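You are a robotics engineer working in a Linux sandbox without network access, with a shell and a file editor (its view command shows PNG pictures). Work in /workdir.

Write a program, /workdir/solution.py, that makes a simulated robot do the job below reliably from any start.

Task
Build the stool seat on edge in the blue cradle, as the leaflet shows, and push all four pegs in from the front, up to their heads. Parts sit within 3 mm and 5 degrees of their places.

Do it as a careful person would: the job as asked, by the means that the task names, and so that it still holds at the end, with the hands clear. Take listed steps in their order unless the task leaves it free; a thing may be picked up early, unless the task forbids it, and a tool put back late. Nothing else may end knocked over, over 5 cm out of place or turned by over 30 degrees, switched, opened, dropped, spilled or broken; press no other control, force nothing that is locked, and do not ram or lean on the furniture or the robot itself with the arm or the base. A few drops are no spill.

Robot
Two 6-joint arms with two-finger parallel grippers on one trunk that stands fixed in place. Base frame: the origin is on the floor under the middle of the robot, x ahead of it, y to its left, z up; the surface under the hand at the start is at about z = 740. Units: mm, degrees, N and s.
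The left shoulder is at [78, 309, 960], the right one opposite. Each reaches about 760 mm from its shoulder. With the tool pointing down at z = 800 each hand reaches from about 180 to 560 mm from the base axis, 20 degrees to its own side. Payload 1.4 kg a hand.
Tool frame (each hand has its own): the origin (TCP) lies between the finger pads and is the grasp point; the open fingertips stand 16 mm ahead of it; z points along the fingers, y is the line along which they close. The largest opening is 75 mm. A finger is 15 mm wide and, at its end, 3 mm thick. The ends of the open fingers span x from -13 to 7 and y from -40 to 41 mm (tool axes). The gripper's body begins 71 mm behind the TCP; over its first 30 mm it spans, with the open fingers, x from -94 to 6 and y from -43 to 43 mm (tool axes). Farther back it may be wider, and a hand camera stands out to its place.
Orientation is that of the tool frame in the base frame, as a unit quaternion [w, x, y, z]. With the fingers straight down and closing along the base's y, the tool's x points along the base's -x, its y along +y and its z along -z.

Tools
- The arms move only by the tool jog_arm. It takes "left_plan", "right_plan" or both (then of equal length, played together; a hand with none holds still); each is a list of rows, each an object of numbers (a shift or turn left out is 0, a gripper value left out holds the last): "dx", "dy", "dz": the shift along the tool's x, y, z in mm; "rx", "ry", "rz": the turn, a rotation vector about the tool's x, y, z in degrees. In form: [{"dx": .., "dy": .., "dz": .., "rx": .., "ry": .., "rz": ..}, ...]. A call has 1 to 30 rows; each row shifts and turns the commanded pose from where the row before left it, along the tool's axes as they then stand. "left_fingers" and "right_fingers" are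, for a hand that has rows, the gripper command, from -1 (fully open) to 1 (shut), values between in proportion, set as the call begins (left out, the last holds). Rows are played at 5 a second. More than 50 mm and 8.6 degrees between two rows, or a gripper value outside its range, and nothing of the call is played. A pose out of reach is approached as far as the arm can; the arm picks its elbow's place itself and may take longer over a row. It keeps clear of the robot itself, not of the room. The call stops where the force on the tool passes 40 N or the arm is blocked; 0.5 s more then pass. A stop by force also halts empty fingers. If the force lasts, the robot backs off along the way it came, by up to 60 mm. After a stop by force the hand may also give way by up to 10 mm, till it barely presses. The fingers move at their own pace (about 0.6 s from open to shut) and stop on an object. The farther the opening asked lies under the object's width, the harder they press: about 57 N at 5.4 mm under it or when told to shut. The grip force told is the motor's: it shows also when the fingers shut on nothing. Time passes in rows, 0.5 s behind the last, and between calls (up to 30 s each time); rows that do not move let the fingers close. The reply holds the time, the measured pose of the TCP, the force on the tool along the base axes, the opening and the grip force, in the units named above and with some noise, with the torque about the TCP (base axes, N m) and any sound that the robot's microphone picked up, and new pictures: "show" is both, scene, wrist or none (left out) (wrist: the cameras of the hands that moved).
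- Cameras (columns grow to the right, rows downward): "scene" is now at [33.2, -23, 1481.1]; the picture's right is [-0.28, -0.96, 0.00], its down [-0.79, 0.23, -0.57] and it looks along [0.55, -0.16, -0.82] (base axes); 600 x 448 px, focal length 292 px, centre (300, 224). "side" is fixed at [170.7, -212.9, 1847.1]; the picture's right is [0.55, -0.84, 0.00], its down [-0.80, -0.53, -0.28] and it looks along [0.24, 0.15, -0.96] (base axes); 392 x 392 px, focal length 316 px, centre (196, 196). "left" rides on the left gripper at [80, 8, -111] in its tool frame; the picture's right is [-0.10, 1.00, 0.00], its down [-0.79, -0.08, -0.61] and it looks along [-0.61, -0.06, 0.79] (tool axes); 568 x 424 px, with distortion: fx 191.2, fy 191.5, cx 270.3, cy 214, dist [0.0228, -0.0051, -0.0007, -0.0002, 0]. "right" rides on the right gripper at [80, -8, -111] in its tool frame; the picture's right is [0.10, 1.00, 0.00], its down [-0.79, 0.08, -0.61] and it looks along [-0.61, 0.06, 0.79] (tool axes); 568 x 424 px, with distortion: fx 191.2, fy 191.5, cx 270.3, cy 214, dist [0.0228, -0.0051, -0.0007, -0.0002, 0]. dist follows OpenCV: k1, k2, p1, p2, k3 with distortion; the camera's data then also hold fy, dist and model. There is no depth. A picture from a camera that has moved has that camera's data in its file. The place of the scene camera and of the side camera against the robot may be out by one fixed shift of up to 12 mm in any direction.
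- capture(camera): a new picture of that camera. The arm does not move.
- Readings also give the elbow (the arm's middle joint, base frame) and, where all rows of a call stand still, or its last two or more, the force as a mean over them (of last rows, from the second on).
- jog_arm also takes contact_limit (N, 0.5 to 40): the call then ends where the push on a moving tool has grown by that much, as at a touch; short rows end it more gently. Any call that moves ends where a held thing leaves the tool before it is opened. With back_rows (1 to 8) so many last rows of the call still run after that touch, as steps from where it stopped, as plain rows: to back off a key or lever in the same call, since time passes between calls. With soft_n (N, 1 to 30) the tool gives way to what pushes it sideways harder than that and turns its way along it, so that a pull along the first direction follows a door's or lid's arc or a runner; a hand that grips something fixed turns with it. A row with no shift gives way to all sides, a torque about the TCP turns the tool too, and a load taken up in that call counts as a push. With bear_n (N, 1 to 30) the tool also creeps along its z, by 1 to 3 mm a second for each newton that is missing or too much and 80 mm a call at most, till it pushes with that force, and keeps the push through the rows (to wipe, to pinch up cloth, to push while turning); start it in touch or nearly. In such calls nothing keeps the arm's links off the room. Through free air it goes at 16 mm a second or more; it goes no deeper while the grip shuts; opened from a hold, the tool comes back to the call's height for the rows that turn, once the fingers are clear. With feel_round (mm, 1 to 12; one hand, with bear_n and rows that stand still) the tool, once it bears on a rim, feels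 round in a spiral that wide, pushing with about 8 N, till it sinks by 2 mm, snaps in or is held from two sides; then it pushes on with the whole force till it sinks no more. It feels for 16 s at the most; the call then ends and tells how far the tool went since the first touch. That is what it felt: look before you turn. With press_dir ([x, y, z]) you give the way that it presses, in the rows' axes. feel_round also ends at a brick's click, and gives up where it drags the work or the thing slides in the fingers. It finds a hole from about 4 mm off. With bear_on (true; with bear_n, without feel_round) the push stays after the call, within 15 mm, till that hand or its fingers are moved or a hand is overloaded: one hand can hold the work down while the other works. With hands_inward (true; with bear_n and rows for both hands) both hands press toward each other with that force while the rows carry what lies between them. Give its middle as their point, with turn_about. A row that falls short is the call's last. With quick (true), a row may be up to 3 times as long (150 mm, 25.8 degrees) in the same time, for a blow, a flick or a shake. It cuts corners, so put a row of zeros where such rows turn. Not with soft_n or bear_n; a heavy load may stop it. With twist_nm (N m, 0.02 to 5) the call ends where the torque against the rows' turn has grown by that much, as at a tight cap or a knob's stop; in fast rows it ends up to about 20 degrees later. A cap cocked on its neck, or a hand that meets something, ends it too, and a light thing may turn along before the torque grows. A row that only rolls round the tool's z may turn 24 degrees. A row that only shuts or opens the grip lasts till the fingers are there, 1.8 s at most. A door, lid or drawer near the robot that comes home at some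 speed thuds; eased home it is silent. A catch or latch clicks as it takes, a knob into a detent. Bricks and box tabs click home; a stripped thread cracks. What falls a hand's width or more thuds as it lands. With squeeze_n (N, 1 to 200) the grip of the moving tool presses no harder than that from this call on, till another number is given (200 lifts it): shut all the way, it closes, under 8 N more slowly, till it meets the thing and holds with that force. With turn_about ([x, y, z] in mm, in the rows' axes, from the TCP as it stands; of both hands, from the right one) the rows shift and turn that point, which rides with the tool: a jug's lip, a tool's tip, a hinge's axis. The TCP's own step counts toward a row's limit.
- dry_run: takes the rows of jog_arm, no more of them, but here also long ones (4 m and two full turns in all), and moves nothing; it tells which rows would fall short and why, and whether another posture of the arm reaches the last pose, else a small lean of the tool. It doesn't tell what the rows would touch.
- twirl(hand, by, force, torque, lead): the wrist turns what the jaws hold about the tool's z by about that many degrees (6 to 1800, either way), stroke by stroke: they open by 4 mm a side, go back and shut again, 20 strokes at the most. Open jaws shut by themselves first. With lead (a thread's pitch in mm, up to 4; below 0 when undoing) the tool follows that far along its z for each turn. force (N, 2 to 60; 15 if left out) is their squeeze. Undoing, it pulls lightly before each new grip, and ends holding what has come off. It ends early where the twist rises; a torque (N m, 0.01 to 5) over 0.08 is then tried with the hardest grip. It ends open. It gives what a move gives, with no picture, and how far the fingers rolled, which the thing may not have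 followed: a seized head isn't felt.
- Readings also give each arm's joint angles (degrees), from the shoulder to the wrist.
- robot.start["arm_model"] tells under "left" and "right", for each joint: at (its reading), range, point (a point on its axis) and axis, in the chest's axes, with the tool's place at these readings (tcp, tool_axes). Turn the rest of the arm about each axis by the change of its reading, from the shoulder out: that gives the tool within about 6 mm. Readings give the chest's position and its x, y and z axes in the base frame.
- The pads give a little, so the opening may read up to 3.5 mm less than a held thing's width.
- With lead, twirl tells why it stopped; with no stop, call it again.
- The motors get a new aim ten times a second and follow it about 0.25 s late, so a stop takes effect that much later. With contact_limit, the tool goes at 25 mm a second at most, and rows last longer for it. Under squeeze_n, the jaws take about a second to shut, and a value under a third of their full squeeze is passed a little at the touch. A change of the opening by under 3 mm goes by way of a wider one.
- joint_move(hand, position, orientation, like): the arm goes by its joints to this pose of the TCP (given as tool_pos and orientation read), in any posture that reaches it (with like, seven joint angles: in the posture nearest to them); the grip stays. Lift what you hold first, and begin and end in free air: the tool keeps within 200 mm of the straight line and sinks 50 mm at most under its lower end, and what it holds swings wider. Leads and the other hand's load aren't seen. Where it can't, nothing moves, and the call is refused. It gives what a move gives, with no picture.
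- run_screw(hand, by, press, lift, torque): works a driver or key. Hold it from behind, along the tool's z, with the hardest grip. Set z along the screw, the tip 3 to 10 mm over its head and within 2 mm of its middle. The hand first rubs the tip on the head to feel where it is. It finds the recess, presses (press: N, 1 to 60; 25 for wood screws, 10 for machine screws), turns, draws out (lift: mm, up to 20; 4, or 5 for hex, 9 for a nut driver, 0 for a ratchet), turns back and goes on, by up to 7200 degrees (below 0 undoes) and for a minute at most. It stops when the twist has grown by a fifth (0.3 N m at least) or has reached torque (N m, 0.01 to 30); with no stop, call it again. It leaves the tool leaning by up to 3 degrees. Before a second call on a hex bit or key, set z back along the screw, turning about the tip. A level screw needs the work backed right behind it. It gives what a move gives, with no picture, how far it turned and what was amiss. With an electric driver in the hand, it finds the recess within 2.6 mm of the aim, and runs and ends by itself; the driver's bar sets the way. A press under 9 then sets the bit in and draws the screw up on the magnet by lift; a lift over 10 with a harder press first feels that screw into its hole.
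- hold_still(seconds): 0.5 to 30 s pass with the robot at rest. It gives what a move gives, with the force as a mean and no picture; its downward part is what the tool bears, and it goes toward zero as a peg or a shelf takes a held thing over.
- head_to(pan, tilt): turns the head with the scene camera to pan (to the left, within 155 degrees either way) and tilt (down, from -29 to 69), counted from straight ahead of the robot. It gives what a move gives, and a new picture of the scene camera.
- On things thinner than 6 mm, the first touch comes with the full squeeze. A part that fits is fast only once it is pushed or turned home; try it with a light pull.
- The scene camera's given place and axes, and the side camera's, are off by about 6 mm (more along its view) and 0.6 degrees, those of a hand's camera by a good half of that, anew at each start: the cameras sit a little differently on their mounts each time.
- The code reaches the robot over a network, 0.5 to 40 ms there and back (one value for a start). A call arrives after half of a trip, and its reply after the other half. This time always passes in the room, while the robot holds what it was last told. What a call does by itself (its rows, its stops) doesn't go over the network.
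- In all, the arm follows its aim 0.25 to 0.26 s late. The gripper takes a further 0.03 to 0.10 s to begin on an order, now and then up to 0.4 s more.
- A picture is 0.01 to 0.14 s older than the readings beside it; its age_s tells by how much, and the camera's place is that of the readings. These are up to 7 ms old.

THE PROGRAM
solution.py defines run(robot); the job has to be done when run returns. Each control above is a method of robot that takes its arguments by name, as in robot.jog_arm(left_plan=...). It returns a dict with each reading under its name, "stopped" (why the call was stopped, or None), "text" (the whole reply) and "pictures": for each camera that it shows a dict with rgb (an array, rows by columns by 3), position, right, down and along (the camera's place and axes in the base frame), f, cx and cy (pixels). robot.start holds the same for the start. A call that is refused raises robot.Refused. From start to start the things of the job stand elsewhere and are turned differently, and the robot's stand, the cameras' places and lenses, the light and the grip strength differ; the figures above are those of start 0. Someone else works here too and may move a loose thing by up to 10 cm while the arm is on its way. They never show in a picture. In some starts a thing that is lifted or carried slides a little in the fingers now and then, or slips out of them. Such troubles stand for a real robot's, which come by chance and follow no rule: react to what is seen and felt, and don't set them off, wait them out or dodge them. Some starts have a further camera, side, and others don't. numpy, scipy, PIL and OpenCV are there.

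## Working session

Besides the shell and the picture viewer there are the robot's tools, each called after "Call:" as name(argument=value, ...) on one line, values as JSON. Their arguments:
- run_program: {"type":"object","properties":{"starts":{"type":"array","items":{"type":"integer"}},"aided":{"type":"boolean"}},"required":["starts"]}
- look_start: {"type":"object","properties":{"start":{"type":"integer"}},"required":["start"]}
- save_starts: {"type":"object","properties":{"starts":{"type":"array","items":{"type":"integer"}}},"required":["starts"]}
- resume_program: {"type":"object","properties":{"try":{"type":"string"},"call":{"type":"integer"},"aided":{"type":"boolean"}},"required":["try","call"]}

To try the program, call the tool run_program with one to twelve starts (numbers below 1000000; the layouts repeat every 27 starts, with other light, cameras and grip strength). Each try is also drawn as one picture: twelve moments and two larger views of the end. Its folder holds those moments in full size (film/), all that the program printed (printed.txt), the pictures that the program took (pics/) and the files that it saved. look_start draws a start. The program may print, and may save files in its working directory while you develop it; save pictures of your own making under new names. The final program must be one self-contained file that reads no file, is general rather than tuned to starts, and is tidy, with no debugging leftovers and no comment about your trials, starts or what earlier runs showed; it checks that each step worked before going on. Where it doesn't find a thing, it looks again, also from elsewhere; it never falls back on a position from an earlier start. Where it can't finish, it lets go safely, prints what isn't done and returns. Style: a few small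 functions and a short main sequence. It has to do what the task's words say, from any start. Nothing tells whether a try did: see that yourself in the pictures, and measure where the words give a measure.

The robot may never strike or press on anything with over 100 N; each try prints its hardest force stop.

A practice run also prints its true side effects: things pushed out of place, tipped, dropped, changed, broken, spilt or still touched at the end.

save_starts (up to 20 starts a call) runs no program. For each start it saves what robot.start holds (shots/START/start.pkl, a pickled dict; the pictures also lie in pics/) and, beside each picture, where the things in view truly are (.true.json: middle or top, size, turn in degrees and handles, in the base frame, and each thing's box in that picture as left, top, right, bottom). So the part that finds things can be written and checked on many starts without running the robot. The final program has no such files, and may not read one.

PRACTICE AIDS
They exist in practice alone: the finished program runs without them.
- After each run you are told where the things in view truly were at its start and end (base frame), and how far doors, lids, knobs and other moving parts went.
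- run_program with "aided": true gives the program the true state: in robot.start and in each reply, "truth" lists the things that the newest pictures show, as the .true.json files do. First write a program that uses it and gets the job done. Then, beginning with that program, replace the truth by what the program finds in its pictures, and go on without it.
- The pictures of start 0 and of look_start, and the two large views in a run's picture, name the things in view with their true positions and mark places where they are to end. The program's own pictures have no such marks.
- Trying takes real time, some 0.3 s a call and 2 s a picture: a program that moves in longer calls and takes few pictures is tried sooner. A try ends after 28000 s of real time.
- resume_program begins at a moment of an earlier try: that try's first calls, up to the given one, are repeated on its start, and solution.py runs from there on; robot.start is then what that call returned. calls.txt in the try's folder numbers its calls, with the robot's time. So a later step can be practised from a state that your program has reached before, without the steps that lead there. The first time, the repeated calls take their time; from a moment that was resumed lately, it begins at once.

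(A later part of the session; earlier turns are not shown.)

```bash
cd /workdir && cat src/d_arm.py src/e_bench.py
```

```text
# ---------------------------------------------------------------- the arms

OPEN, EMPTY = 75, 6  # the widest opening, and one that is narrower than any part
DRAG = np.array([.47, 1.4, 1.08, 1.3, 1.05, .87])  # how far each joint trails its aim, to begin with
SPRINGS = np.array([40, 40, 40, 5, 5, 5])  # the joints' stiffness in N m per radian
UNSURE = .6  # the share of a surprise that is put down to the motors' aim, while that is poorly known
RUN_UP = .8  # a joint stops repeatably only after this much travel in one direction
RUN_INS = 18, 12, 7  # and the tool only after a run; the longest one within reach is taken

# An arm's errors: per joint an offset, a backlash, a sag and a passing error; a shift of its base;
# a twist of its tool.
OFFSET, BACKLASH, SAG, PASSING, BASE, TOOL = (slice(a, b) for a, b in
                                              ((0, 6), (6, 12), (12, 18), (18, 24), (24, 27), (27, 33)))
ERROR_SIZES = np.r_[[1.5, 2, 2, 2.5, 2, 3], [.25] * 6, [.7] * 6, [.1, .12, .12, .25, .25, .25], [8] * 3, [1] * 3, [.4] * 3]


def finger_points():
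    points = []
    for z in (16, 11, 5, -2, -10, -20, -31, -43, -55, -68):
        x0, x1, thick = (np.interp(-z, -FINGER_SECTIONS[:, 0], column) for column in FINGER_SECTIONS.T[1:])
        points += [(x, y, z) for x in np.linspace(x0, x1, int((x1 - x0) / 11) + 2) for y in (0, thick)]
    return np.array(points)


# The hand as balls (x, y, z, radius): palm, motor and the camera's rod.
FINGER_POINTS = finger_points()
HAND_BALLS = np.array([(x, y, -86, 18) for x in (-80, -56, -32, -8) for y in (-30, -10, 10, 30)]
                      + [(-44, 0, -120, 35), (-44, 0, -155, 38), (10, 0, -130, 14), (35, 0, -130, 14),
                         (60, 0, -125, 14)])


def hand_bodies(T, width):
    return [(PALM, T), *((finger, T @ shift(y=s * width / 2)) for s, finger in zip(SIDES, FINGERS))]


def with_radius(points, radius):
    return np.c_[points, np.full(len(points), radius)]


def eased(path):
    """The path without its first point, and slowing down at its end."""
    path = list(path)
    for k in range(2):
        if np.abs(path[-1] - path[-2]).max() > .6:
            path.insert(-1, .3 * path[-2] + .7 * path[-1])
    return path[1:]


class Arm:
    """One arm. Joint angles q and poses are true ones, as far as its errors have been learned."""

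    def __init__(self, robot, name):
        self.robot, self.name = robot, name
        start, model = robot.start, robot.start['arm_model'][name]
        chest = pose(start['chest position'], Rotation.from_matrix(np.transpose(start['chest axes'])).as_matrix())
        self.used = np.diff(model['range'])[:, 0] > 0
        self.zero, self.limits, pivots, axes = (np.array(model[key])[self.used] for key in ('at', 'range', 'point', 'axis'))
        self.pivots, self.axes = apply(chest, pivots), axes @ chest[:3, :3].T / norm(axes, axis=1)[:, None]
        self.screws = np.zeros((6, 4, 4))
        self.screws[:, :3, :3] = np.cross(np.eye(3), self.axes[:, None])
        self.screws[:, :3, 3] = np.cross(self.pivots, self.axes)
        self.rest = chest @ pose(model['tcp'], Rotation.from_matrix(np.transpose(model['tool_axes'])).as_matrix())
        self.errors, self.cov = np.zeros(len(ERROR_SIZES)), np.diag(ERROR_SIZES ** 2)
        self.side, self.bias, self.drag = np.zeros(6), np.zeros(6), DRAG.copy()
        self.read(start)
        self.aim, self.unsure = self.reading.copy(), UNSURE
        self.mount = inv(self.chain(self.reading)[0]) @ View(start['pictures'][name]).T
        self.held, self.grip, self.grip_cov = None, EYE, None  # the part in the hand, and its pose in the tool's axes
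        self.way_out = None  # the shift that takes the hand clear of what it works on

    def chain(self, q):
        """The tool's pose, the joints' pivots, and the tool's twist (own axes) per degree of each joint."""
        angles = np.radians(q - self.zero)[:, None, None]
        turns = EYE + np.sin(angles) * self.screws + (1 - np.cos(angles)) * (self.screws @ self.screws)
        links = np.array(list(itertools.accumulate(turns, np.matmul)))
        T = links[-1] @ self.rest
        pivots = (links[:, :3, :3] @ self.pivots[..., None])[..., 0] + links[:, :3, 3]
        axes = (links[:, :3, :3] @ self.axes[..., None])[..., 0] @ T[:3, :3]
        return T, pivots, np.hstack([np.radians(np.cross(axes, (T[:3, 3] - pivots) @ T[:3, :3])), axes]).T

    def invert(self, goal, q):
        """The joint angles nearest to q for that pose of the bare chain, and by how much they miss it."""
        scale = np.array([1, 1, 1, 3, 3, 3])
        for _ in range(25):
            T, _, J = self.chain(q)
            step = inv(T) @ goal
            miss = np.r_[step[:3, 3], np.degrees(cv2.Rodrigues(step[:3, :3])[0][:, 0])] * scale
            J = J * scale[:, None]
            change = solve(J.T @ J + .01 * np.eye(6), J.T @ miss)
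            before, q = q, np.clip(q + change / max(1, np.abs(change).max() / 25), *self.limits.T)
            if np.abs(q - before).max() < 1e-3:
                break
        return q, norm(miss)

    def read(self, reply):
        w, *xyz = reply[self.name + '_orientation']
        T = pose(reply[self.name + '_tool_pos'], Rotation.from_quat([*xyz, w]).as_matrix())
        rounded = np.array(reply[self.name + '_joint angles'])[self.used]
        rough, _, J = self.chain(rounded)
        self.reading = rounded + solve(J.T @ J + 10 * np.eye(6), J.T @ untwist(inv(rough) @ T))
        self.width = reply[self.name + '_width']

    def burden(self, q):
        """A measure of the hand's weight on each joint."""
        T, _, J = self.chain(q)
        return T[2, :3] @ (J[:3] + np.radians(np.cross(J[3:].T, [-40, 0, -90])).T) / 5

    def error_terms(self, q):
        """The matrix that turns the error parameters into errors of the joint angles."""
        return np.hstack([np.eye(6), np.diag(self.side), np.diag(self.burden(q)), np.eye(6), np.zeros((6, 9))])

    def lead(self, q):
        """How far the motors must aim beyond where the joints are to stop; the shoulder drags more under a load."""
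        burden = self.burden(q)
        return self.side * self.drag * np.r_[1, .2 + .64 * abs(burden[1]), np.ones(4)] + .14 * burden + self.bias

    @property
    def q(self):
        return self.reading + self.error_terms(self.reading) @ self.errors

    def place(self, q):
        return shift(*self.errors[BASE]) @ self.chain(q)[0] @ twist(self.errors[TOOL])

    @property
    def T(self):
        return self.place(self.q)

    def reach(self, T, near=None):
        """The joint angles for a pose of the tool, or None where it is out of reach."""
        goal = shift(*-self.errors[BASE]) @ T @ inv(twist(self.errors[TOOL]))
        if near is None:
            wrist, rest = (apply(P, (-44, 0, -170)) - self.pivots[0] for P in (goal, self.rest))
            swing = np.degrees(np.arctan2(wrist[1], wrist[0]) - np.arctan2(rest[1], rest[0]))
            near = np.r_[self.zero[0] + swing * self.axes[0, 2], 20, 80, 20, 90, 0]
        q, miss = self.invert(goal, near)
        return q if miss < .3 and self.leeway(q) > 0 else None

    def leeway(self, q):
        """How far the joints are from their ends, from a stretched elbow and from a wrist right over the shoulder."""
        reading, radius = q - self.errors[OFFSET], norm((self.chain(q)[1][3] - self.pivots[0])[:2])
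        return min(*reading - self.limits[:, 0] - 2.5, *self.limits[:, 1] - reading - 2.5, q[1] + 25, 2 * q[2] - 34, radius / 4 - 25)

    def sensitivity(self):
        """The tool's twist per unit of each error parameter."""
        T, _, J = self.chain(self.q)
        H = J @ self.error_terms(self.reading)
        H[:3, BASE], H[:, TOOL] = T[:3, :3].T, np.eye(6)
        return H

    def doubt(self):
        H = self.sensitivity()
        return H @ self.cov @ H.T

    def calibrate(self, fit):
        """Takes in a fit of fixed things that was made in the tool's frame with self.doubt()."""
        doubt = self.doubt()
        gain = self.cov @ self.sensitivity().T @ inv(doubt)
        self.errors += gain @ untwist(inv(twist(fit.twist)))
        self.cov -= gain @ (doubt - fit.cov) @ gain.T

    def forget(self, share):
        """Lets the passing errors fade by that share, and the offsets drift a little."""
        keep = np.ones(len(self.errors))
        keep[PASSING] = 1 - share
        self.errors *= keep
        self.cov = self.cov * keep * keep[:, None] + np.diag((1 - keep ** 2) * ERROR_SIZES ** 2)
        self.cov[OFFSET, OFFSET] += .02 * share ** 2 * np.eye(6)

    def hand_balls(self, width, T, fine=False):
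        """The hand at pose T as balls (x, y, z, radius)."""
        points = np.vstack([(FINGER_POINTS + (0, width / 2, 0)) * (1, s, 1) for s in SIDES])
        fingers = with_radius(points, 0) if fine else with_radius(points[::5], 6)
        balls = np.vstack([fingers, HAND_BALLS, [*self.mount[:3, 3] + (3, 0, -6), 20]])
        return np.c_[apply(T, balls[:, :3]), balls[:, 3]]

    def balls(self, q, width=None, load=True, fine=False):
        """The arm from the elbow on, its hand and its load as balls."""
        T, pivots = self.place(q), self.chain(q)[1] + self.errors[BASE]
        balls = [self.hand_balls(self.width if width is None else width, T, fine),
                 with_radius(np.vstack([np.linspace(pivots[2], pivots[3], 6), pivots[4]]), 48)]
        if load and self.held:
            balls.append(with_radius(apply(T @ self.grip, self.held.shape.points[::5 if fine else 20]), 0))
        return np.vstack(balls)

    def play(self, aims, **options):
        """Sends the motors through these joint aims."""
        path = [self.aim]
        for aim in np.clip(aims, *(self.limits + (.5, -.5)).T):
            step = untwist(inv(self.chain(path[-1])[0]) @ self.chain(aim)[0])
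            path += list(np.linspace(path[-1], aim, int(max(norm(step[:3]) / 45, norm(step[3:]) / 7.5)) + 2)[1:])
        for first in range(0, len(path) - 1, 30):
            piece = path[first:first + 31]
            steps = [untwist(inv(self.chain(a)[0]) @ self.chain(b)[0]) for a, b in zip(piece, piece[1:])]
            rows = [dict(zip(('dx', 'dy', 'dz', 'rx', 'ry', 'rz'), step.tolist())) for step in steps]
            reply = self.robot.jog_arm(**{self.name + '_plan': rows}, **options)
            self.read(reply)
            self.aim = piece[-1]
            short = any('out of reach' in key for key in reply)
            self.unsure = UNSURE if short or reply['stopped'] else self.unsure
            if reply['stopped'] or any('out of reach' in key for key in reply): log(reply['text'], self.aim, self.reading)  #dbg
            if reply['stopped'] or short and (np.abs(self.aim - self.reading) > DRAG + 3).any():
                self.aim, self.bias, self.side = self.reading.copy(), np.zeros(6), np.zeros(6)
                raise Setback(f"the {self.name} arm stopped: {reply['stopped'] or 'out of reach'}")
        if self.held and self.width < EMPTY:
            raise Setback(f'the {self.name} hand has lost its part')

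    def follow(self, path, free=True):
        """Moves through true joint angles, leading each joint by its drag. In free air that is learned."""
        aims, last, run = [], self.q, np.zeros(6)
        path = eased([last, *path])
        for q in path:
            side = np.where(np.abs(q - last) > .05, np.sign(q - last), self.side)
            run = np.where(side == self.side, run, 0) + np.abs(q - last)
            self.side, last = side, q
            aims.append(q - self.error_terms(q) @ self.errors + self.lead(q))
        travel = np.abs(path[-1] - self.q).max()
        self.play(aims + aims[-1:])
        jlog(self, path, run, free)  #dbg
        if free:
            surprise = (self.aim - self.reading - self.lead(path[-1])) * (run > .6)
            self.drag = np.clip(self.drag + .2 * surprise.clip(-1, 1) * self.side, .6 * DRAG, 1.4 * DRAG)
            if travel > 8:  # nothing was touched, so the motors' aim is not quite where it was thought to be
                self.aim, self.bias = self.aim - self.unsure * (surprise + self.bias), .25 * surprise.clip(-1, 1)
                self.unsure = max(.2, self.unsure / (1 + self.unsure))
            else:
                self.bias = np.clip(self.bias + .3 * surprise, -.6, .6)
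        self.forget(min(1, (.15 if free else .6) + travel / 20))

    def line(self, goal, step=12):
        """The joint path that takes the tool straight to the goal."""
        start, path = self.T, [self.q]
        change = untwist(inv(start) @ goal)
        count = int(max(norm(change[:3]) / step, norm(change[3:]) / 4)) + 1
        for k in range(count):
            path.append(self.reach(start @ twist(change * (k + 1) / count), path[-1]))
            if path[-1] is None:
                raise Setback(f'the {self.name} hand does not reach far enough')
        return path[1:]

    def leave(self):
        """Takes the hand clear of what it works on, as far as it reaches with the elbow still bent."""
        offset, self.way_out = self.way_out, None
        for share, bend in ((1, 35), (.8, 30), (.6, 0), (.4, 0)) if offset is not None else ():
            goal = shift(*share * offset) @ self.T
            q = self.reach(goal, self.q)
            if q is not None and q[2] > bend:
                return self.follow(self.line(goal, 4), free=False)

    def settle(self, goal, way, beyond=0):
        """Runs along the way to the goal, each joint with a run-up; and without a halt so far beyond, where it may touch."""
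        run = next((run for run in RUN_INS if self.reach(shift(*-run * way) @ goal, self.q) is not None), RUN_INS[-1])
        start = self.line(shift(*-run * way) @ goal)
        end = self.reach(goal, start[-1])
        if end is None:
            raise Setback(f'the {self.name} hand does not reach far enough')
        step = end - start[-1]
        side = np.where((np.abs(step) > .2) | (self.side == 0), np.copysign(1, step), self.side)
        run_up = np.linspace(end - side * np.maximum(np.abs(step), RUN_UP), end, 6)
        onward = np.linspace(end, end + step * (step * side > 0) * beyond / run, beyond // 3 + 1)[1:]
        self.follow([*start[:-1], run_up[0], *run_up, *onward], free=not beyond)

    def advance(self, goal):
        """Goes on to a goal close by, perhaps in contact, without turning a joint back by a mere trifle."""
        path = self.line(goal, 2.5)
        step = path[-1] - self.q
        self.follow(np.where((step * self.side < 0) & (np.abs(step) < .3), self.q, path), free=False)

    def shove(self, force, point):
        """Presses briefly with a force at a point, leading each joint as far as its spring needs for that."""
        J, force = self.chain(self.q)[2], force @ self.T[:3, :3]
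        torques = force @ np.degrees(J[:3]) + np.cross(apply(inv(self.T), point), force) @ J[3:]
        lead = np.degrees(torques / 1000 / SPRINGS)
        self.play([self.aim + share * lead for share in (.3, .6, 1, 1, .6, .3, 0, 0)])
        self.forget(.8)

    def relax(self):
        """Takes the strain out of the joints, so that the hand does not jump when it lets go."""
        self.side = np.zeros(6)
        self.play([self.reading + self.lead(self.q)] * 2)

    def fingers(self, width):
        self.play([self.aim] * 4, **{self.name + '_fingers': float(np.clip(1 - 2 * width / OPEN, -1, 1))})


# ---------------------------------------------------------------- the stool

class Joint:
    """Where a part goes in the cradle, what it goes into and which way, and its leading points.

    The stages tell how far the part has yet to go when these points enter, when it is caught by
    the joint, when the hand may let go of it, and when it counts as home.
    """

    def __init__(self, name, shape, place, hosts, axis, tips, stages):
        self.name, self.shape, self.T, self.hosts = name, shape, shift(*place), hosts
        self.axis, self.tips = np.array(axis, float), np.array(tips, float)
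        self.depth, self.caught, self.enough, self.home = stages


RAIL_TIPS = [(0, -PITCH - 15, -15), (0, PITCH + 15, -15)]
SLAT_TIPS = [(0, -15, -109), (0, 15, -109)]
BOTTOM = Joint('bottom rail', RAIL, (0, 0, 48.5), [], -UP, RAIL_TIPS, (27, 5, 2, 2))
SLATS = [Joint(f'{name} slat', SLAT, (0, y, 143.5), [BOTTOM], -UP, SLAT_TIPS, (29, 27.8, 14, 3))
         for name, y in (('left', PITCH), ('middle', 0), ('right', -PITCH))]
TOP = Joint('top rail', RAIL, (0, 0, 238.5), SLATS, -UP, RAIL_TIPS, (29, 27.8, 14, 2))
PEGS = [Joint(f'{name} peg of the {hosts[0].name}', PEG, hosts[0].T[:3, 3] + (-11.3, y, 0), hosts, (1, 0, 0),
              [(22.5, 0, 0)], (23.2, 15, 8, 1.8))
        for hosts in ([TOP, *SLATS], [BOTTOM]) for name, y in (('left', PITCH), ('right', -PITCH))]
JOINTS = [BOTTOM, *SLATS, TOP, *PEGS]


# ---------------------------------------------------------------- what stands on the bench

BOARD = 9  # the parts boards' height over the table


class Part:
    """A thing with its pose T in the world, and the covariance of that pose along the world's axes."""

    def __init__(self, shape, T, cov=None):
        self.shape, self.T, self.cov = shape, T, cov


class Bench:
    """The robot and all that is known of its workplace."""

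    def __init__(self, robot):
        self.robot = robot
        self.arms = [Arm(robot, name) for name in ('left', 'right')]
        self.cradle, self.loose, self.sockets = None, [], []
        self.built = {}  # for each joint that holds its part: how far that still has to go in
        self.surveyed, self.setbacks = False, 0
        self.sway = EYE  # how the work has moved in the cradle

    def other(self, arm):
        return self.arms[arm is self.arms[0]]

    def seat(self, joint):
        return self.sway @ self.cradle.T @ joint.T

    def way(self, joint):
        return self.seat(joint)[:3, :3] @ joint.axis

    def offset(self, joint, T):
        """How far a part at T still has to go in, and how far its leading points are off to the side."""
        off = apply(inv(self.seat(joint)) @ T, joint.tips) - joint.tips
        togo = -off @ joint.axis
        return togo.max(), np.abs(off + togo[:, None] * joint.axis).max()

    def bodies(self, things):
        return [(thing.shape, self.seat(thing) if thing in JOINTS else thing.T) for thing in things]

    def standing(self, *but):
        """The bodies of all things that stand on the bench."""
        return self.bodies(thing for thing in [self.cradle, *self.built, *self.loose, *self.sockets] if thing not in but)

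    def loads(self):
        return [(arm.held.shape, arm.T @ arm.grip) for arm in self.arms if arm.held]

    def needs(self, shape):
        return any(joint.shape is shape and joint not in self.built for joint in JOINTS)

    def missing(self, shape):
        """How many parts of a shape are not accounted for."""
        known = [*self.built, *self.loose, *(arm.held for arm in self.arms if arm.held)]
        return sum(joint.shape is shape for joint in JOINTS) - sum(thing.shape is shape for thing in known)

    def hands(self):
        return [body for arm in self.arms for body in hand_bodies(arm.T, arm.width)]

    def fit(self, view, things, frame, cov):
        """Fits some of the things, moved as one, to a view; from many starts if they may be far off."""
        starts = [0, *RNG.normal(size=(min(80, int(np.trace(cov[:3, :3]) / 15)), 6))] if self.cradle in things else [0]
        bodies, others = self.bodies(things), self.standing(*things) + self.loads()
        fit = max((Fit(view, bodies, frame, cov, others, start=start) for start in starts), key=lambda fit: fit.quality)
        note(view, 'fixed' if self.cradle in things else 'near', fit, [(s, fit.move @ T) for s, T in self.bodies(things)], self.standing(*things) + self.loads())  #dbg
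        return fit

    def view(self, arm, steady=True):
        """A new picture from a hand's camera. The arm is calibrated on the cradle, and on the work if that is steady."""
        reply = self.robot.jog_arm(**{arm.name + '_plan': [{}]}, show='wrist')
        arm.read(reply)
        view = View(reply['pictures'][arm.name])
        view.arm = arm  #dbg
        view.T, view.blockers = arm.T @ arm.mount, self.hands()
        fixed = [self.cradle, *(joint for joint, togo in self.built.items() if steady and togo <= joint.home)]
        fit = self.fit(view, fixed, arm.T, arm.doubt())
        if fit.weight > 40 and fit.quality > (.5 if arm.errors.any() else .73):
            arm.calibrate(fit)
        elif fit.weight > 500 and arm.errors.any():
            self.check_cradle(view, fixed)
        view.T, view.blockers = arm.T @ arm.mount, self.hands()
        return view

    def check_cradle(self, view, fixed):
        """Where the cradle does not show as expected, looks whether it has been pushed or taken elsewhere."""
        fit = self.fit(view, fixed, self.cradle.T, spread(12, 12, 1.5, .3, .5, 4))
        x, y, _, _, _, yaw = fit.twist * (fit.quality > .55)
        if fit.quality < .4 or norm((x, y, 2.5 * yaw)) > 4:
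            self.cradle.T = self.cradle.T @ shift(x, y) @ turn(z=yaw)
            for arm in self.arms:
                arm.cov[BASE, BASE] += 16 * np.eye(3)
            raise Setback('the cradle has been moved')

    def refit(self, view, part):
        """Updates a part's pose from a view, if it shows there about where it is expected."""
        others = self.standing(part) + self.loads()
        fit = PartFit(view, part.shape, part.T, shift(*part.T[:3, 3]), part.cov + spread(1, .4), others)
        note(view, 'part', fit, [(part.shape, fit.raw)], others)  #dbg
        if fit.found:
            part.T, part.cov = fit.T, fit.cov
        return fit.found


class Room:
    """The obstacles for one arm at one moment."""

    def __init__(self, bench, arm, more=(), floor=BOARD, but=(), alone=False, slack=0):
        self.arm, self.cradle = arm, bench.cradle.T
        blocks = [(T, bounds) for shape, T in [*bench.standing(*but), *more] for bounds in shape.bounds]
        blocks += [(self.cradle, [(-2000, -2000, -500), (2000, 2000, floor)]),  # the table
                   (self.cradle, [(175, -230, 0), (900, 230, 290)]),  # the leaflet
                   (self.cradle, [(340, -2000, 0), (900, 2000, 2000)]),  # the wall
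                   (EYE, [(-200, -400, 740), (168, 400, 930)]), (EYE, [(-200, -90, 840), (70, 90, 1600)])]  # the trunk
        self.frames = np.array([inv(T @ shift(*np.mean(bounds, 0))) for T, bounds in blocks])
        self.halves = np.array([np.ptp(bounds, axis=0) / 2 - slack for _, bounds in blocks])
        other = bench.other(arm)
        self.balls = None if alone else other.balls(other.q, load=other.held not in but)

    def gap(self, balls):
        """The least distance of the balls from the things."""
        local = np.abs(self.frames[:, :3, :3] @ balls[:, :3].T + self.frames[:, :3, 3:]) - self.halves[..., None]
        return (norm(local.clip(0), axis=1) + local.max(1).clip(None, 0) - balls[:, 3]).min()

    def clearance(self, q, width=None, load=True):
        gap = self.gap(self.arm.balls(q, width, load, fine=True))
        if self.balls is None:
            return gap
        balls = self.arm.balls(q, width, load)
        apart = norm(balls[:, None, :3] - self.balls[:, :3], axis=2) - balls[:, 3:] - self.balls[:, 3]
        return min(gap, apart.min() - 10)

    def steps(self, a, b, length):
        ends = [self.arm.place(q)[:3, 3] for q in (a, (a + b) / 2, b)]
        count = int(max(norm(np.diff(ends, axis=0), axis=1).sum() / length, np.abs(b - a).max() * 6 / length)) + 1
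        return np.linspace(a, b, count + 1)[1:]

    def route(self, goal):
        """A free joint path to the goal, with a wide margin if there is room for that."""
        for margin in (25, 8):
            corners = self.detour(self.arm.q, goal, margin)
            if corners:
                return np.vstack([self.steps(a, b, 35) for a, b in zip(corners, corners[1:])])
        raise Setback(f'no free way for the {self.arm.name} hand')

    def detour(self, start, goal, margin):
        """The corners of a joint path that is tighter than the margin only near its ends, or None."""
        ends = [(self.arm.place(q)[:3, 3], self.clearance(q) - 2) for q in (start, goal)]

        def free(a, b):
            for q in RNG.permutation(self.steps(a, b, 18)):
                here = self.arm.place(q)[:3, 3]
                if self.clearance(q) < min(margin, *(gap + margin / 125 * norm(here - end) for end, gap in ends)):
                    return False
            return True

        if free(start, goal):
            return [start, goal]
        trees = [[[start]], [[goal]]]
        for attempt in range(600):
            scatter = RNG.normal(size=6) * min(40, 8 + attempt / 4) - (0, 8, 0, 0, 0, 0)
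            via = start + (goal - start) * RNG.random() + scatter
            if self.arm.leeway(via) < 0 or self.clearance(via) < margin:
                continue
            legs = [next((path + [via] for path in tree[:1] + sorted(tree[1:], key=lambda p: norm(p[-1] - via))[:2]
                          if free(path[-1], via)), None) for tree in trees]
            if all(legs):
                return legs[0] + legs[1][-2::-1]
            for tree, leg in zip(trees, legs):
                tree += [leg] if leg else []
        return None


def travel(bench, arm, goal):
    """Takes the tool to a pose, round all obstacles."""
    q = arm.reach(goal)
    if q is None:
        raise Setback(f'the {arm.name} hand does not reach far enough')
    arm.follow(Room(bench, arm).route(q))
```

```bash
cd /workdir && cat src/g_grasps.py src/h_steps.py
```

```text
# ---------------------------------------------------------------- choosing grasps

STANDBY = 22  # how far before its opening a part is first looked at
AWKWARD = 2.5  # a strain that is worth a hand-over


class Grasp:
    """A pose T of the tool in a part's axes, the width it holds, how little it is liked and its opening before."""

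    def __init__(self, T, width, cost, gape=None):
        self.T, self.width, self.cost, self.gape = T, width, cost, gape or min(OPEN, width + 26)


def leaning(back, up, lean):
    """The tool at a point of the x-z plane, closing along y, its fingers leaning from down toward +x."""
    return shift(-back, 0, up) @ turn(y=180 - lean)


GRASPS = {
    RAIL: [Grasp(side @ leaning(back, 21 - width / 2 - max(lean - 40, 0) / 10 if width > 24 else 5 - max(lean - 40, 0) / 10, lean), width,
                 abs(lean - 20) / 30 + abs(back - 5) / 30 + (width > 24))
           for side, width in ((turn(z=90), 24), (turn(y=90) @ turn(z=90), 30))
           for lean in (-20, 0, 20, 35, 48, 60, 70) for back in (-55, -20, 0, 20, 55)],
    SLAT: [Grasp(leaning(back, up - 109, lean), 54, abs(lean - 68) / 10 + abs(up - 86) / 20 + abs(back - 4) / 5)
           for lean, up in ((68, 86), (63, 84), (68, 96), (74, 98)) for back in (4, 8, 12.5)],
    PEG: [Grasp(T, 14, cost + (48 - gape) / 10, gape) for gape in (48, 35, 25) for T, cost in
          [(leaning(20.5, up, lean), abs(lean - 45) / 8) for lean, up in ((45, 12), (38, 12.5), (52, 11))]
          + [(shift(x=-11.5) @ turn(z=heading) @ leaning(lean / 3.5, 12, lean), 4)
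             for heading, lean in ((0, 0), (0, 20), (180, 0), (180, 25), (180, 45))]]
    + [Grasp(turn(z=90 * s) @ leaning(lean / 3.5, 12, lean), 45, 7, 62) for s in SIDES for lean in (0, 20, 40)],  # by its ends
}


def way_in(part_T, grasp, shape):
    """The direction in which the open hand comes up to a part."""
    if shape is SLAT and abs(part_T[2, 2]) > .7:
        return (part_T @ grasp.T)[:3, 2]
    return -UP


def strain(room, T, offsets, width):
    """How awkward the tool's pose T is, together with these shifts of it; infinite where it can't be."""
    q, worst = None, 0
    for offset in [np.zeros(3), *offsets]:
        q = room.arm.reach(shift(*offset) @ T, q)
        gap = -1 if q is None else room.clearance(q, width, load=False)
        if gap < 0:
            return np.inf
        worst = max(worst, max(0, 25 - room.arm.leeway(q)) / 10 + max(0, 55 - q[2], q[2] - 140) / 10 + max(0, 3 - gap) / 3)
    return worst


def least(options):
    """The cheapest of some (cost, ...) options, or None if all are impossible."""
    best = min(options, key=lambda option: option[0], default=None)
    return best if best and best[0] < np.inf else None


def stand_off(room, T, way, back, width):
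    """A free pose about so far before T along the way; where the wrist is cramped, one that is higher and steeper."""
    poses = [shift(*back * (raised * UP - share * way)) @ T @ turn(y=raised * back / 3)
             for share, raised in ((1, 0), (.7, 0), (.7, .5), (.5, 0), (.5, .5))]
    best = least((strain(room, P, [], width) + number / 2, P) for number, P in enumerate(poses))


def picks(bench, part, arm, grasps):
    """For each grasp that can pick the part up: its strain and the fitting one of the part's like poses."""
    foot = apply(inv(bench.cradle.T) @ part.T, part.shape.points)[:, 2].min()
    room = Room(bench, arm, floor=min(BOARD, foot), alone=True)

    def effort(T, grasp):
        way = way_in(T, grasp, part.shape)
        cost = strain(room, T @ grasp.T, (-12 * way, 45 * UP), grasp.gape)
        return np.inf if cost < np.inf and stand_off(room, T @ grasp.T, way, 90, grasp.gape) is None else cost

    found = {grasp: least((effort(T, grasp), T) for T in part.T @ SYMMETRIES[part.shape] if (T @ grasp.T)[2, 2] < -.15)
             for grasp in grasps}
    return {grasp: best for grasp, best in found.items() if best}


def placings(bench, joint, arm, grasps, slack=0):
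    """For each grasp that can put a part into the joint: its strain and the part's like pose there."""
    seat = bench.seat(joint)
    room = Room(bench, arm, more=[(joint.shape, seat)], floor=0, alone=True, slack=slack)
    back = -(joint.depth + STANDBY + 3 - slack) * bench.way(joint)
    found = {grasp: least((strain(room, seat @ S @ grasp.T, [back], grasp.width + 6), S)
                          for S in SYMMETRIES[joint.shape] if (seat @ S @ grasp.T)[2, 2] < -.15) for grasp in grasps}
    return {grasp: best for grasp, best in found.items() if best}


def costs(found):
    return {grasp: cost + grasp.cost for grasp, (cost, _) in found.items()}


def meeting(bench, shape, giver, gives, takes):
    """The best (cost, giver's grasp, taker's grasp, the part's pose, its like pose) for a hand-over."""
    options, taker = [], bench.other(giver)
    rooms = [Room(bench, arm, alone=True) for arm in (giver, taker)]
    pairs = [(gives[give] + takes[take], give, take, S) for give in gives for take in takes for S in SYMMETRIES[shape]
             if hands_apart(giver, give.T, give.gape, taker, S @ take.T, take.gape)]
    for cost, give, take, S in sorted(pairs, key=lambda pair: pair[0])[:12]:
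        for _ in range(40):
            pointing = turn(z=RNG.uniform(10, 70) * np.sign(-giver.pivots[0, 1])) @ turn(y=RNG.uniform(100, 170))
            T = shift(*RNG.uniform((330, -90, 960), (430, 90, 1100))) @ pointing @ turn(z=RNG.uniform(-120, 120)) @ inv(give.T)
            total = cost + strain(rooms[1], T @ S @ take.T, [-60 * (T @ S @ take.T)[:3, 2]], take.gape)
            if total < np.inf:
                options.append((total + strain(rooms[0], T @ give.T, [-50 * (T @ give.T)[:3, 2]], give.gape), give, take, T, S))
    return least(options)


def hands_apart(a, A, width_a, b, B, width_b):
    """Whether two hands at these poses keep clear of each other."""
    one, two = a.hand_balls(width_a, A)[:, None], b.hand_balls(width_b, B)
    return (norm(one[..., :3] - two[:, :3], axis=2) - one[..., 3] - two[:, 3]).min() > 12


def vantage(bench, room, points, sight, distance):
    """A tool pose from which the hand's camera has the points in plain view, about along the sight line."""
    arm, spot, options = room.arm, np.mean(points, 0), []
    heading = np.degrees(np.arctan2(*(spot - arm.pivots[0])[1::-1]))
    for _ in range(1500):
        R = turn(z=heading + RNG.normal() * 30) @ leaning(0, 0, RNG.uniform(-10, 100)) @ turn(z=RNG.normal() * 25)
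        x, y, far = RNG.normal() * .3, RNG.uniform(-.7, -.1), RNG.uniform(1, 2)
        ray = (R @ arm.mount)[:3, :3] @ (x, y, 1) / norm((x, y, 1))
        T = shift(*spot - far * distance * ray - (R @ arm.mount)[:3, 3]) @ R
        options.append((4 * norm(ray - sight / norm(sight)) + 3 * (far - 1) + 1.5 * np.hypot(x, y + .35), T))
    other = bench.other(arm)
    blockers, best = bench.standing() + hand_bodies(other.T, other.width), (np.inf, None)
    for cost, T in sorted(options, key=lambda option: option[0]):
        if cost > best[0]:
            break
        q, camera = arm.reach(T), T @ arm.mount
        if q is not None and room.clearance(q, OPEN) > 20:
            x, y, z = apply(inv(camera), points).T
            lost = (np.abs(x) > 1.25 * z) | (np.abs(y) > z) | hidden(camera[:3, 3], points, blockers + hand_bodies(T, OPEN))
            best = least([best, (cost + strain(room, T, [], OPEN) + 6 * lost.mean(), T)]) or best
    return best[1]


# ---------------------------------------------------------------- looking round

PARKED = np.array([-38, 4, 96, 78, 90, -30])


def park(bench, arm):
    """Folds an arm back beside the bench, where it is in the way of neither the other nor the head's sight."""
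    if np.abs(arm.q - PARKED).max() > 12:
        arm.follow(Room(bench, arm).route(PARKED) if bench.cradle else np.linspace(arm.q, PARKED, 12)[1:])


def fit_mount(arm, picture):
    """Corrects the camera's place on the hand by where it sees the fingers."""
    view = View(picture)
    view.T = arm.mount
    fingers = Shape([], [((FINGER_OUTLINE + (0, arm.width / 2, 0)) * (1, s, 1), (1, 0, 0)) for s in SIDES], 1.5)
    fit = Fit(view, [(fingers, EYE)], arm.mount, spread(4, .3), guesses=400)
    if fit.quality > .55:
        arm.mount = inv(fit.move) @ arm.mount


def find_cradle(bench, view):
    """The pose in which a view shows the cradle, its front toward the robot; or None."""
    poses = candidates(view, CRADLE, EYE, [TABLE], lambda points: norm(points[:, :2], axis=1) < 900)[:3]
    poses = [T @ turn(z=180 * (T[:2, 0] @ T[:2, 3] < 0)) for T in poses] + ([bench.cradle.T] * 2 if bench.cradle else [])
    fits = [(Fit(view, [(CRADLE, T), *((joint.shape, T @ joint.T) for joint in bench.built)], T,
                 spread(6, 6, 8, .5, .5, 1.5)), T) for T in poses]
    log('cradle', [round(fit.quality, 2) for fit, T in fits])  #dbg
    best = least((-fit.quality, fit.move @ T) for fit, T in fits if fit.quality > (.55 if bench.cradle else .62))


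def overview(bench):
    """Turns the head till it sees the cradle. Gives that view, set right by the cradle."""
    pan, tilt = bench.robot.start['head pan, tilt']
    for aside, lower in ((0, 0), (-20, 5), (20, -5), (-60, 0), (60, 0)):
        view = View(bench.robot.head_to(pan=pan + aside, tilt=min(tilt + lower, 68))['pictures']['scene'])
        view.blockers = bench.hands()
        seen = find_cradle(bench, view)
        if seen is not None:
            x, y, _, _, _, yaw = untwist(seen)
            T = shift(x, y, TABLE) @ turn(z=yaw)
            if not bench.cradle or norm(untwist(inv(bench.cradle.T) @ T) * (1, 1, 1, 0, 0, 5)) > 30:
                bench.cradle = Part(CRADLE, T)
            view.T = bench.cradle.T @ inv(seen) @ view.T
            return view
    raise Setback('the cradle is not to be seen')


def study_cradle(bench, arm):
    """Calibrates an arm by looking at the cradle from several sides."""
    for height, lean, heading, roll in ((210, 25, 1, 0), (130, 45, .3, 25), (150, 30, .8, -40), (100, 55, .7, 0)):
        towards = bench.cradle.T[:2, 3] - arm.pivots[0, :2]
        facing = shift(*bench.cradle.T[:3, 3]) @ turn(z=heading * np.degrees(np.arctan2(towards[1], towards[0])))
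        T = next((T for back in (50, 90, 20, 130, 170, 210) for T in [facing @ leaning(back, height, lean) @ turn(z=roll)]
                  if strain(Room(bench, arm, floor=60), T, [], OPEN) < 2), None)
        if T is not None:
            travel(bench, arm, T)
            bench.view(arm)
    if not arm.errors.any():
        raise Setback(f'the {arm.name} camera does not find the cradle')


def look_at(bench, room, points, sight, distance):
    """Takes a hand's camera to where it sees the points, if there is such a place in its room."""
    arm = room.arm
    if arm.width < OPEN - 5:
        arm.fingers(OPEN)
    for _ in range(2):
        T = vantage(bench, room, points, sight, distance)
        with contextlib.suppress(Setback):
            if T is not None:
                travel(bench, arm, T)
                return True
    return False


def survey(bench):
    """Finds the loose parts anew: with the head, then with the hands' cameras, from further sides if need be."""
    for arm in bench.arms:
        park(bench, arm)
    views = [overview(bench)]
    take_stock(bench, views)
    for number, (arm, y) in enumerate(zip(bench.arms * 3, (230, -310, 100, -150, 380, -420))):
        if number > (1 if bench.setbacks < 2 else 3) and not any(map(bench.missing, SYMMETRIES)):
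            break
        park(bench, bench.other(arm))
        if not arm.errors.any():
            study_cradle(bench, arm)
        points = apply(bench.cradle.T, [(x, y + aside, 25) for x in (-120, 0, 120) for aside in (-100, -30, 30, 100)])
        sight = bench.cradle.T[:3, :3] @ (.35, RNG.normal() * .15 * (number > 1) + .2 * (number == 0), -1)
        floor = BOARD + 210 * (bench.missing(SLAT) > 0)  # a slat that is not found yet may stand anywhere
        if look_at(bench, Room(bench, arm, floor=floor), points, sight, 320):
            views.append(bench.view(arm))
        if number:
            take_stock(bench, views)
    bench.surveyed = True
    print('survey', len(views), *sorted(f"{'rsp'[[RAIL, SLAT, PEG].index(p.shape)]}{p.score:.2f}" for p in bench.loose))  #dbg


# ---------------------------------------------------------------- picking, handing over, laying down

def sight(bench, arm, part, wary=False):
    """Looks whether a part is still about where it was; if wary, its edges alone don't prove that it is there."""
    view = bench.view(arm)
    found = bench.refit(view, part) and not (wary and likeness(bench, view, part)[0] < .12)
    log('sight', found, round(likeness(bench, view, part)[0], 2), part.T[:3, 3], np.sqrt(np.diag(part.cov)))  #dbg
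    return found


def close_on(bench, arm, part, grasp, way, halts):
    """Brings the open hand round a part, guided by its camera at halts so far before it, and shuts it."""
    arm.fingers(grasp.gape)
    part.cov = part.cov + resting(part.shape) * np.diag((1, 1, .1, .3, .3, 1))
    for back in halts:
        T = stand_off(Room(bench, arm), part.T @ grasp.T, way, back, arm.width)
        if T is None:
            raise Setback('the part cannot be reached')
        travel(bench, arm, T)
        if not sight(bench, arm, part, wary=back > 50 and part.shape is not PEG):
            raise Setback('the part is not where it was')
    arm.way_out = -55 * way
    for _ in range(3):
        arm.settle(part.T @ grasp.T, way)
        sight(bench, arm, part)  # from so near it may not show well; the fingers will tell
        miss = untwist(inv(part.T @ grasp.T) @ arm.T)
        log('miss', miss.round(1))  #dbg
        if norm(miss[:3] * (1, .6, 1)) < 2.7 and norm(miss[3:]) < 2:
            break
    arm.fingers(0)
    if not -5 < arm.width - grasp.width < 2.5:
        raise Setback(f'the fingers closed to {arm.width:.0f} mm, not on the part')
    arm.held, arm.grip, arm.grip_cov = part, between_pads(inv(arm.T) @ part.T), spread(1.5, .6, 1.5, 2.5, 1, 1)


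def between_pads(grip):
    """A part's pose in the tool's axes once the pads have centred and squared it."""
    normal = grip[:3, np.argmax(np.abs(grip[1, :3]))]
    grip = turn(*np.degrees(np.cross(normal * np.sign(normal[1]), (0, 1, 0)))) @ grip
    return shift(y=-grip[1, 3]) @ grip


def track_load(bench, arm, view, doubt=0):
    """Corrects the pose of the part in a hand by a view, and tells whether it shows; it may have slid in the fingers.

    The other hand's camera is in doubt about this arm: that share of the correction is laid on the work instead.
    """
    down = np.r_[arm.T[2, :3] * (1, 0, 1), 0, 0, 0] * min(12, arm.held.shape.size / 6)
    covs = arm.grip_cov + [spread(.4, .2, .4, .4, .7, .3), spread(3, 1, 3, 1.5, 7, 1.5) + np.outer(down, down)]
    fits = [PartFit(view, arm.held.shape, arm.T @ arm.grip, arm.T, cov + doubt, bench.standing(), 400) for cov in covs]
    slid = int(fits[1].weight > .7 * fits[0].weight and fits[1].quality > fits[0].quality + .06)
    fit, cov = fits[slid], covs[slid]
    note(view, 'SLID' if slid else 'held', fit, [(arm.held.shape, fit.raw)], bench.standing())  #dbg
    if fit.found:
        gain = cov @ inv(cov + doubt)
        arm.grip, arm.grip_cov = twist(gain @ fit.twist) @ arm.grip, cov - gain @ (cov + doubt - fit.cov) @ gain.T
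        bench.sway = arm.T @ arm.grip @ inv(fit.T) @ bench.sway
    return fit.found


def pick(bench, arm, part, grasp, T):
    """Picks a part up; T is the one of its like poses that the grasp is meant for."""
    park(bench, bench.other(arm))
    part.T = T
    close_on(bench, arm, part, grasp, way_in(T, grasp, part.shape), (90, 40))
    bench.loose.remove(part)
    arm.way_out = 45 * UP
    arm.leave()
    track_load(bench, arm, bench.view(arm))
    log('picked', untwist(arm.grip @ grasp.T).round(1))  #dbg


def let_go(arm, way_out):
    arm.relax()
    width, arm.held, arm.way_out = arm.width + (11 if arm.held.shape is SLAT else 18), None, way_out
    arm.fingers(width)
    arm.leave()


def hand_over(bench, giver, take, T, like):
    """Holds the part out at T; the other hand takes it, and the first one lets go."""
    part, taker = giver.held, bench.other(giver)
    park(bench, taker)
    travel(bench, giver, T @ inv(giver.grip))
    track_load(bench, giver, bench.view(giver))
    part.T, part.cov, giver.held = giver.T @ giver.grip @ like, spread(3, 1.5), None
    bench.loose.append(part)
    try:
        close_on(bench, taker, part, take, (part.T @ take.T)[:3, 2], [45])
    finally:
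        bench.loose.remove(part)
        giver.held = part
    taker.way_out = None
    giver.relax()
    giver.held, giver.way_out = None, -50 * giver.T[:3, 2]
    giver.fingers(giver.width + 30)
    giver.leave()
    track_load(bench, taker, bench.view(taker))
    log('taken', untwist(taker.grip @ take.T).round(1))  #dbg
    park(bench, giver)


def lay_down(bench, arm, fitting):
    """Lays the held part on the bench, if possible so that it can be picked up in one of the fitting grasps."""
    part, room, options = arm.held, Room(bench, arm, floor=0, alone=True, slack=4), []
    things = Room(bench, arm, floor=-50)
    rests = [rest for _, shape, rest in RESTS if shape is part.shape]
    for attempt in range(4000):
        drop = max(0, attempt / 40 - 50)  # for a grasp that keeps the part from being set right down
        place = shift(*RNG.uniform((-150, -330), (60, 330))) @ turn(z=RNG.uniform(0, 360)) @ rests[RNG.integers(len(rests))]
        x, y, _ = apply(place, part.shape.points).T
        bare = np.abs(y).max() < 135
        T = bench.cradle.T @ shift(z=drop + (1 if bare else BOARD)) @ place
        if x.min() < -175 or things.gap(with_radius(apply(T, part.shape.points[::5]), 0)) < 20:
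            continue
        best = least((strain(room, T @ S @ inv(arm.grip), [45 * UP], arm.width + 12), T @ S)
                     for S in SYMMETRIES[part.shape] if (T @ S @ inv(arm.grip))[2, 2] < -.3)
        if best:
            again = [cost + fitting[hand][grasp] for hand in bench.arms
                     for grasp, (cost, _) in picks(bench, Part(part.shape, T), hand, fitting[hand]).items()]
            options.append((best[0] + drop + 3 * (not bare) + min([20, *again]), best[1]))
        if len(options) > 40:
            break
    if not options:
        raise Setback('there is no room to lay the part down')
    T = least(options)[1]
    log('lay', least(options)[0], untwist(inv(bench.cradle.T) @ T))  #dbg
    park(bench, bench.other(arm))
    travel(bench, arm, shift(z=35) @ T @ inv(arm.grip))
    track_load(bench, arm, bench.view(arm))
    arm.way_out = 45 * UP
    arm.settle(T @ inv(arm.grip), -UP)
    part.T, part.cov = T, resting(part.shape)
    bench.loose.append(part)
    let_go(arm, 55 * UP)


def takings(shape, giver, taker, fitting):
    """The grasps in which to take a part over: those that fit the joint, or else such that it can be handed back."""
    if shape is PEG:
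        return {}
    return fitting[taker] or {grasp: grasp.cost + 3 for grasp in GRASPS[shape] if any(
        hands_apart(taker, grasp.T, grasp.gape, giver, S @ last.T, last.gape) for last in fitting[giver] for S in SYMMETRIES[shape])}


def best_pick(bench, shape, fitting):
    """The arm, part, grasp and like pose to pick with: straight for the joint, else for a hand-over, else anyhow."""
    found = {(arm, part): picks(bench, part, arm, GRASPS[shape]) for arm in bench.arms for part in bench.loose if part.shape is shape}
    best = least((cost + fitting[arm][grasp], arm, part, grasp) for (arm, part), some in found.items()
                 for grasp, (cost, _) in some.items() if grasp in fitting[arm])
    if not best or best[0] > AWKWARD + 2:
        plans = {(arm, part): meeting(bench, shape, arm, costs(some), takings(shape, arm, bench.other(arm), fitting))
                 for (arm, part), some in found.items()}
        best = least([(plan[0], *key, plan[1]) for key, plan in plans.items() if plan] + [best or (np.inf,)])
    best = best or least((cost, *key, grasp) for key, some in found.items() for grasp, cost in costs(some).items())
    if not best:
        raise Setback('no such part is within reach')
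    log('pick', round(best[0], 1), best[1].name, best[2].T[:3, 3], untwist(best[3].T))  #dbg
    return *best[1:], found[best[1:3]][best[3]][1]


def fetch(bench, joint):
    """Gets a part into a hand so that it can be put into the joint. Gives that arm."""
    shape = joint.shape
    fitting = {arm: costs(placings(bench, joint, arm, GRASPS[shape])) for arm in bench.arms}
    for _ in range(5):
        if not bench.loads():
            if not bench.surveyed:
                survey(bench)
            pick(bench, *best_pick(bench, shape, fitting))
        arm = next(arm for arm in bench.arms if arm.held)
        held = Grasp(inv(arm.grip), arm.width, 0)
        placing = placings(bench, joint, arm, [held], slack=4)
        effort, like = placing.get(held, (np.inf, None))
        plan = effort > AWKWARD and meeting(bench, shape, arm, {held: 0}, takings(shape, arm, bench.other(arm), fitting))
        log('effort', round(effort, 1), plan and round(plan[0], 1))  #dbg
        if placing and not (plan and plan[0] < effort + 1):
            arm.grip = arm.grip @ inv(like)
            return arm
        if plan:
            hand_over(bench, arm, *plan[2:])
        else:
            lay_down(bench, arm, fitting)
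    raise Setback('the part could not be got into a fitting grasp')
```

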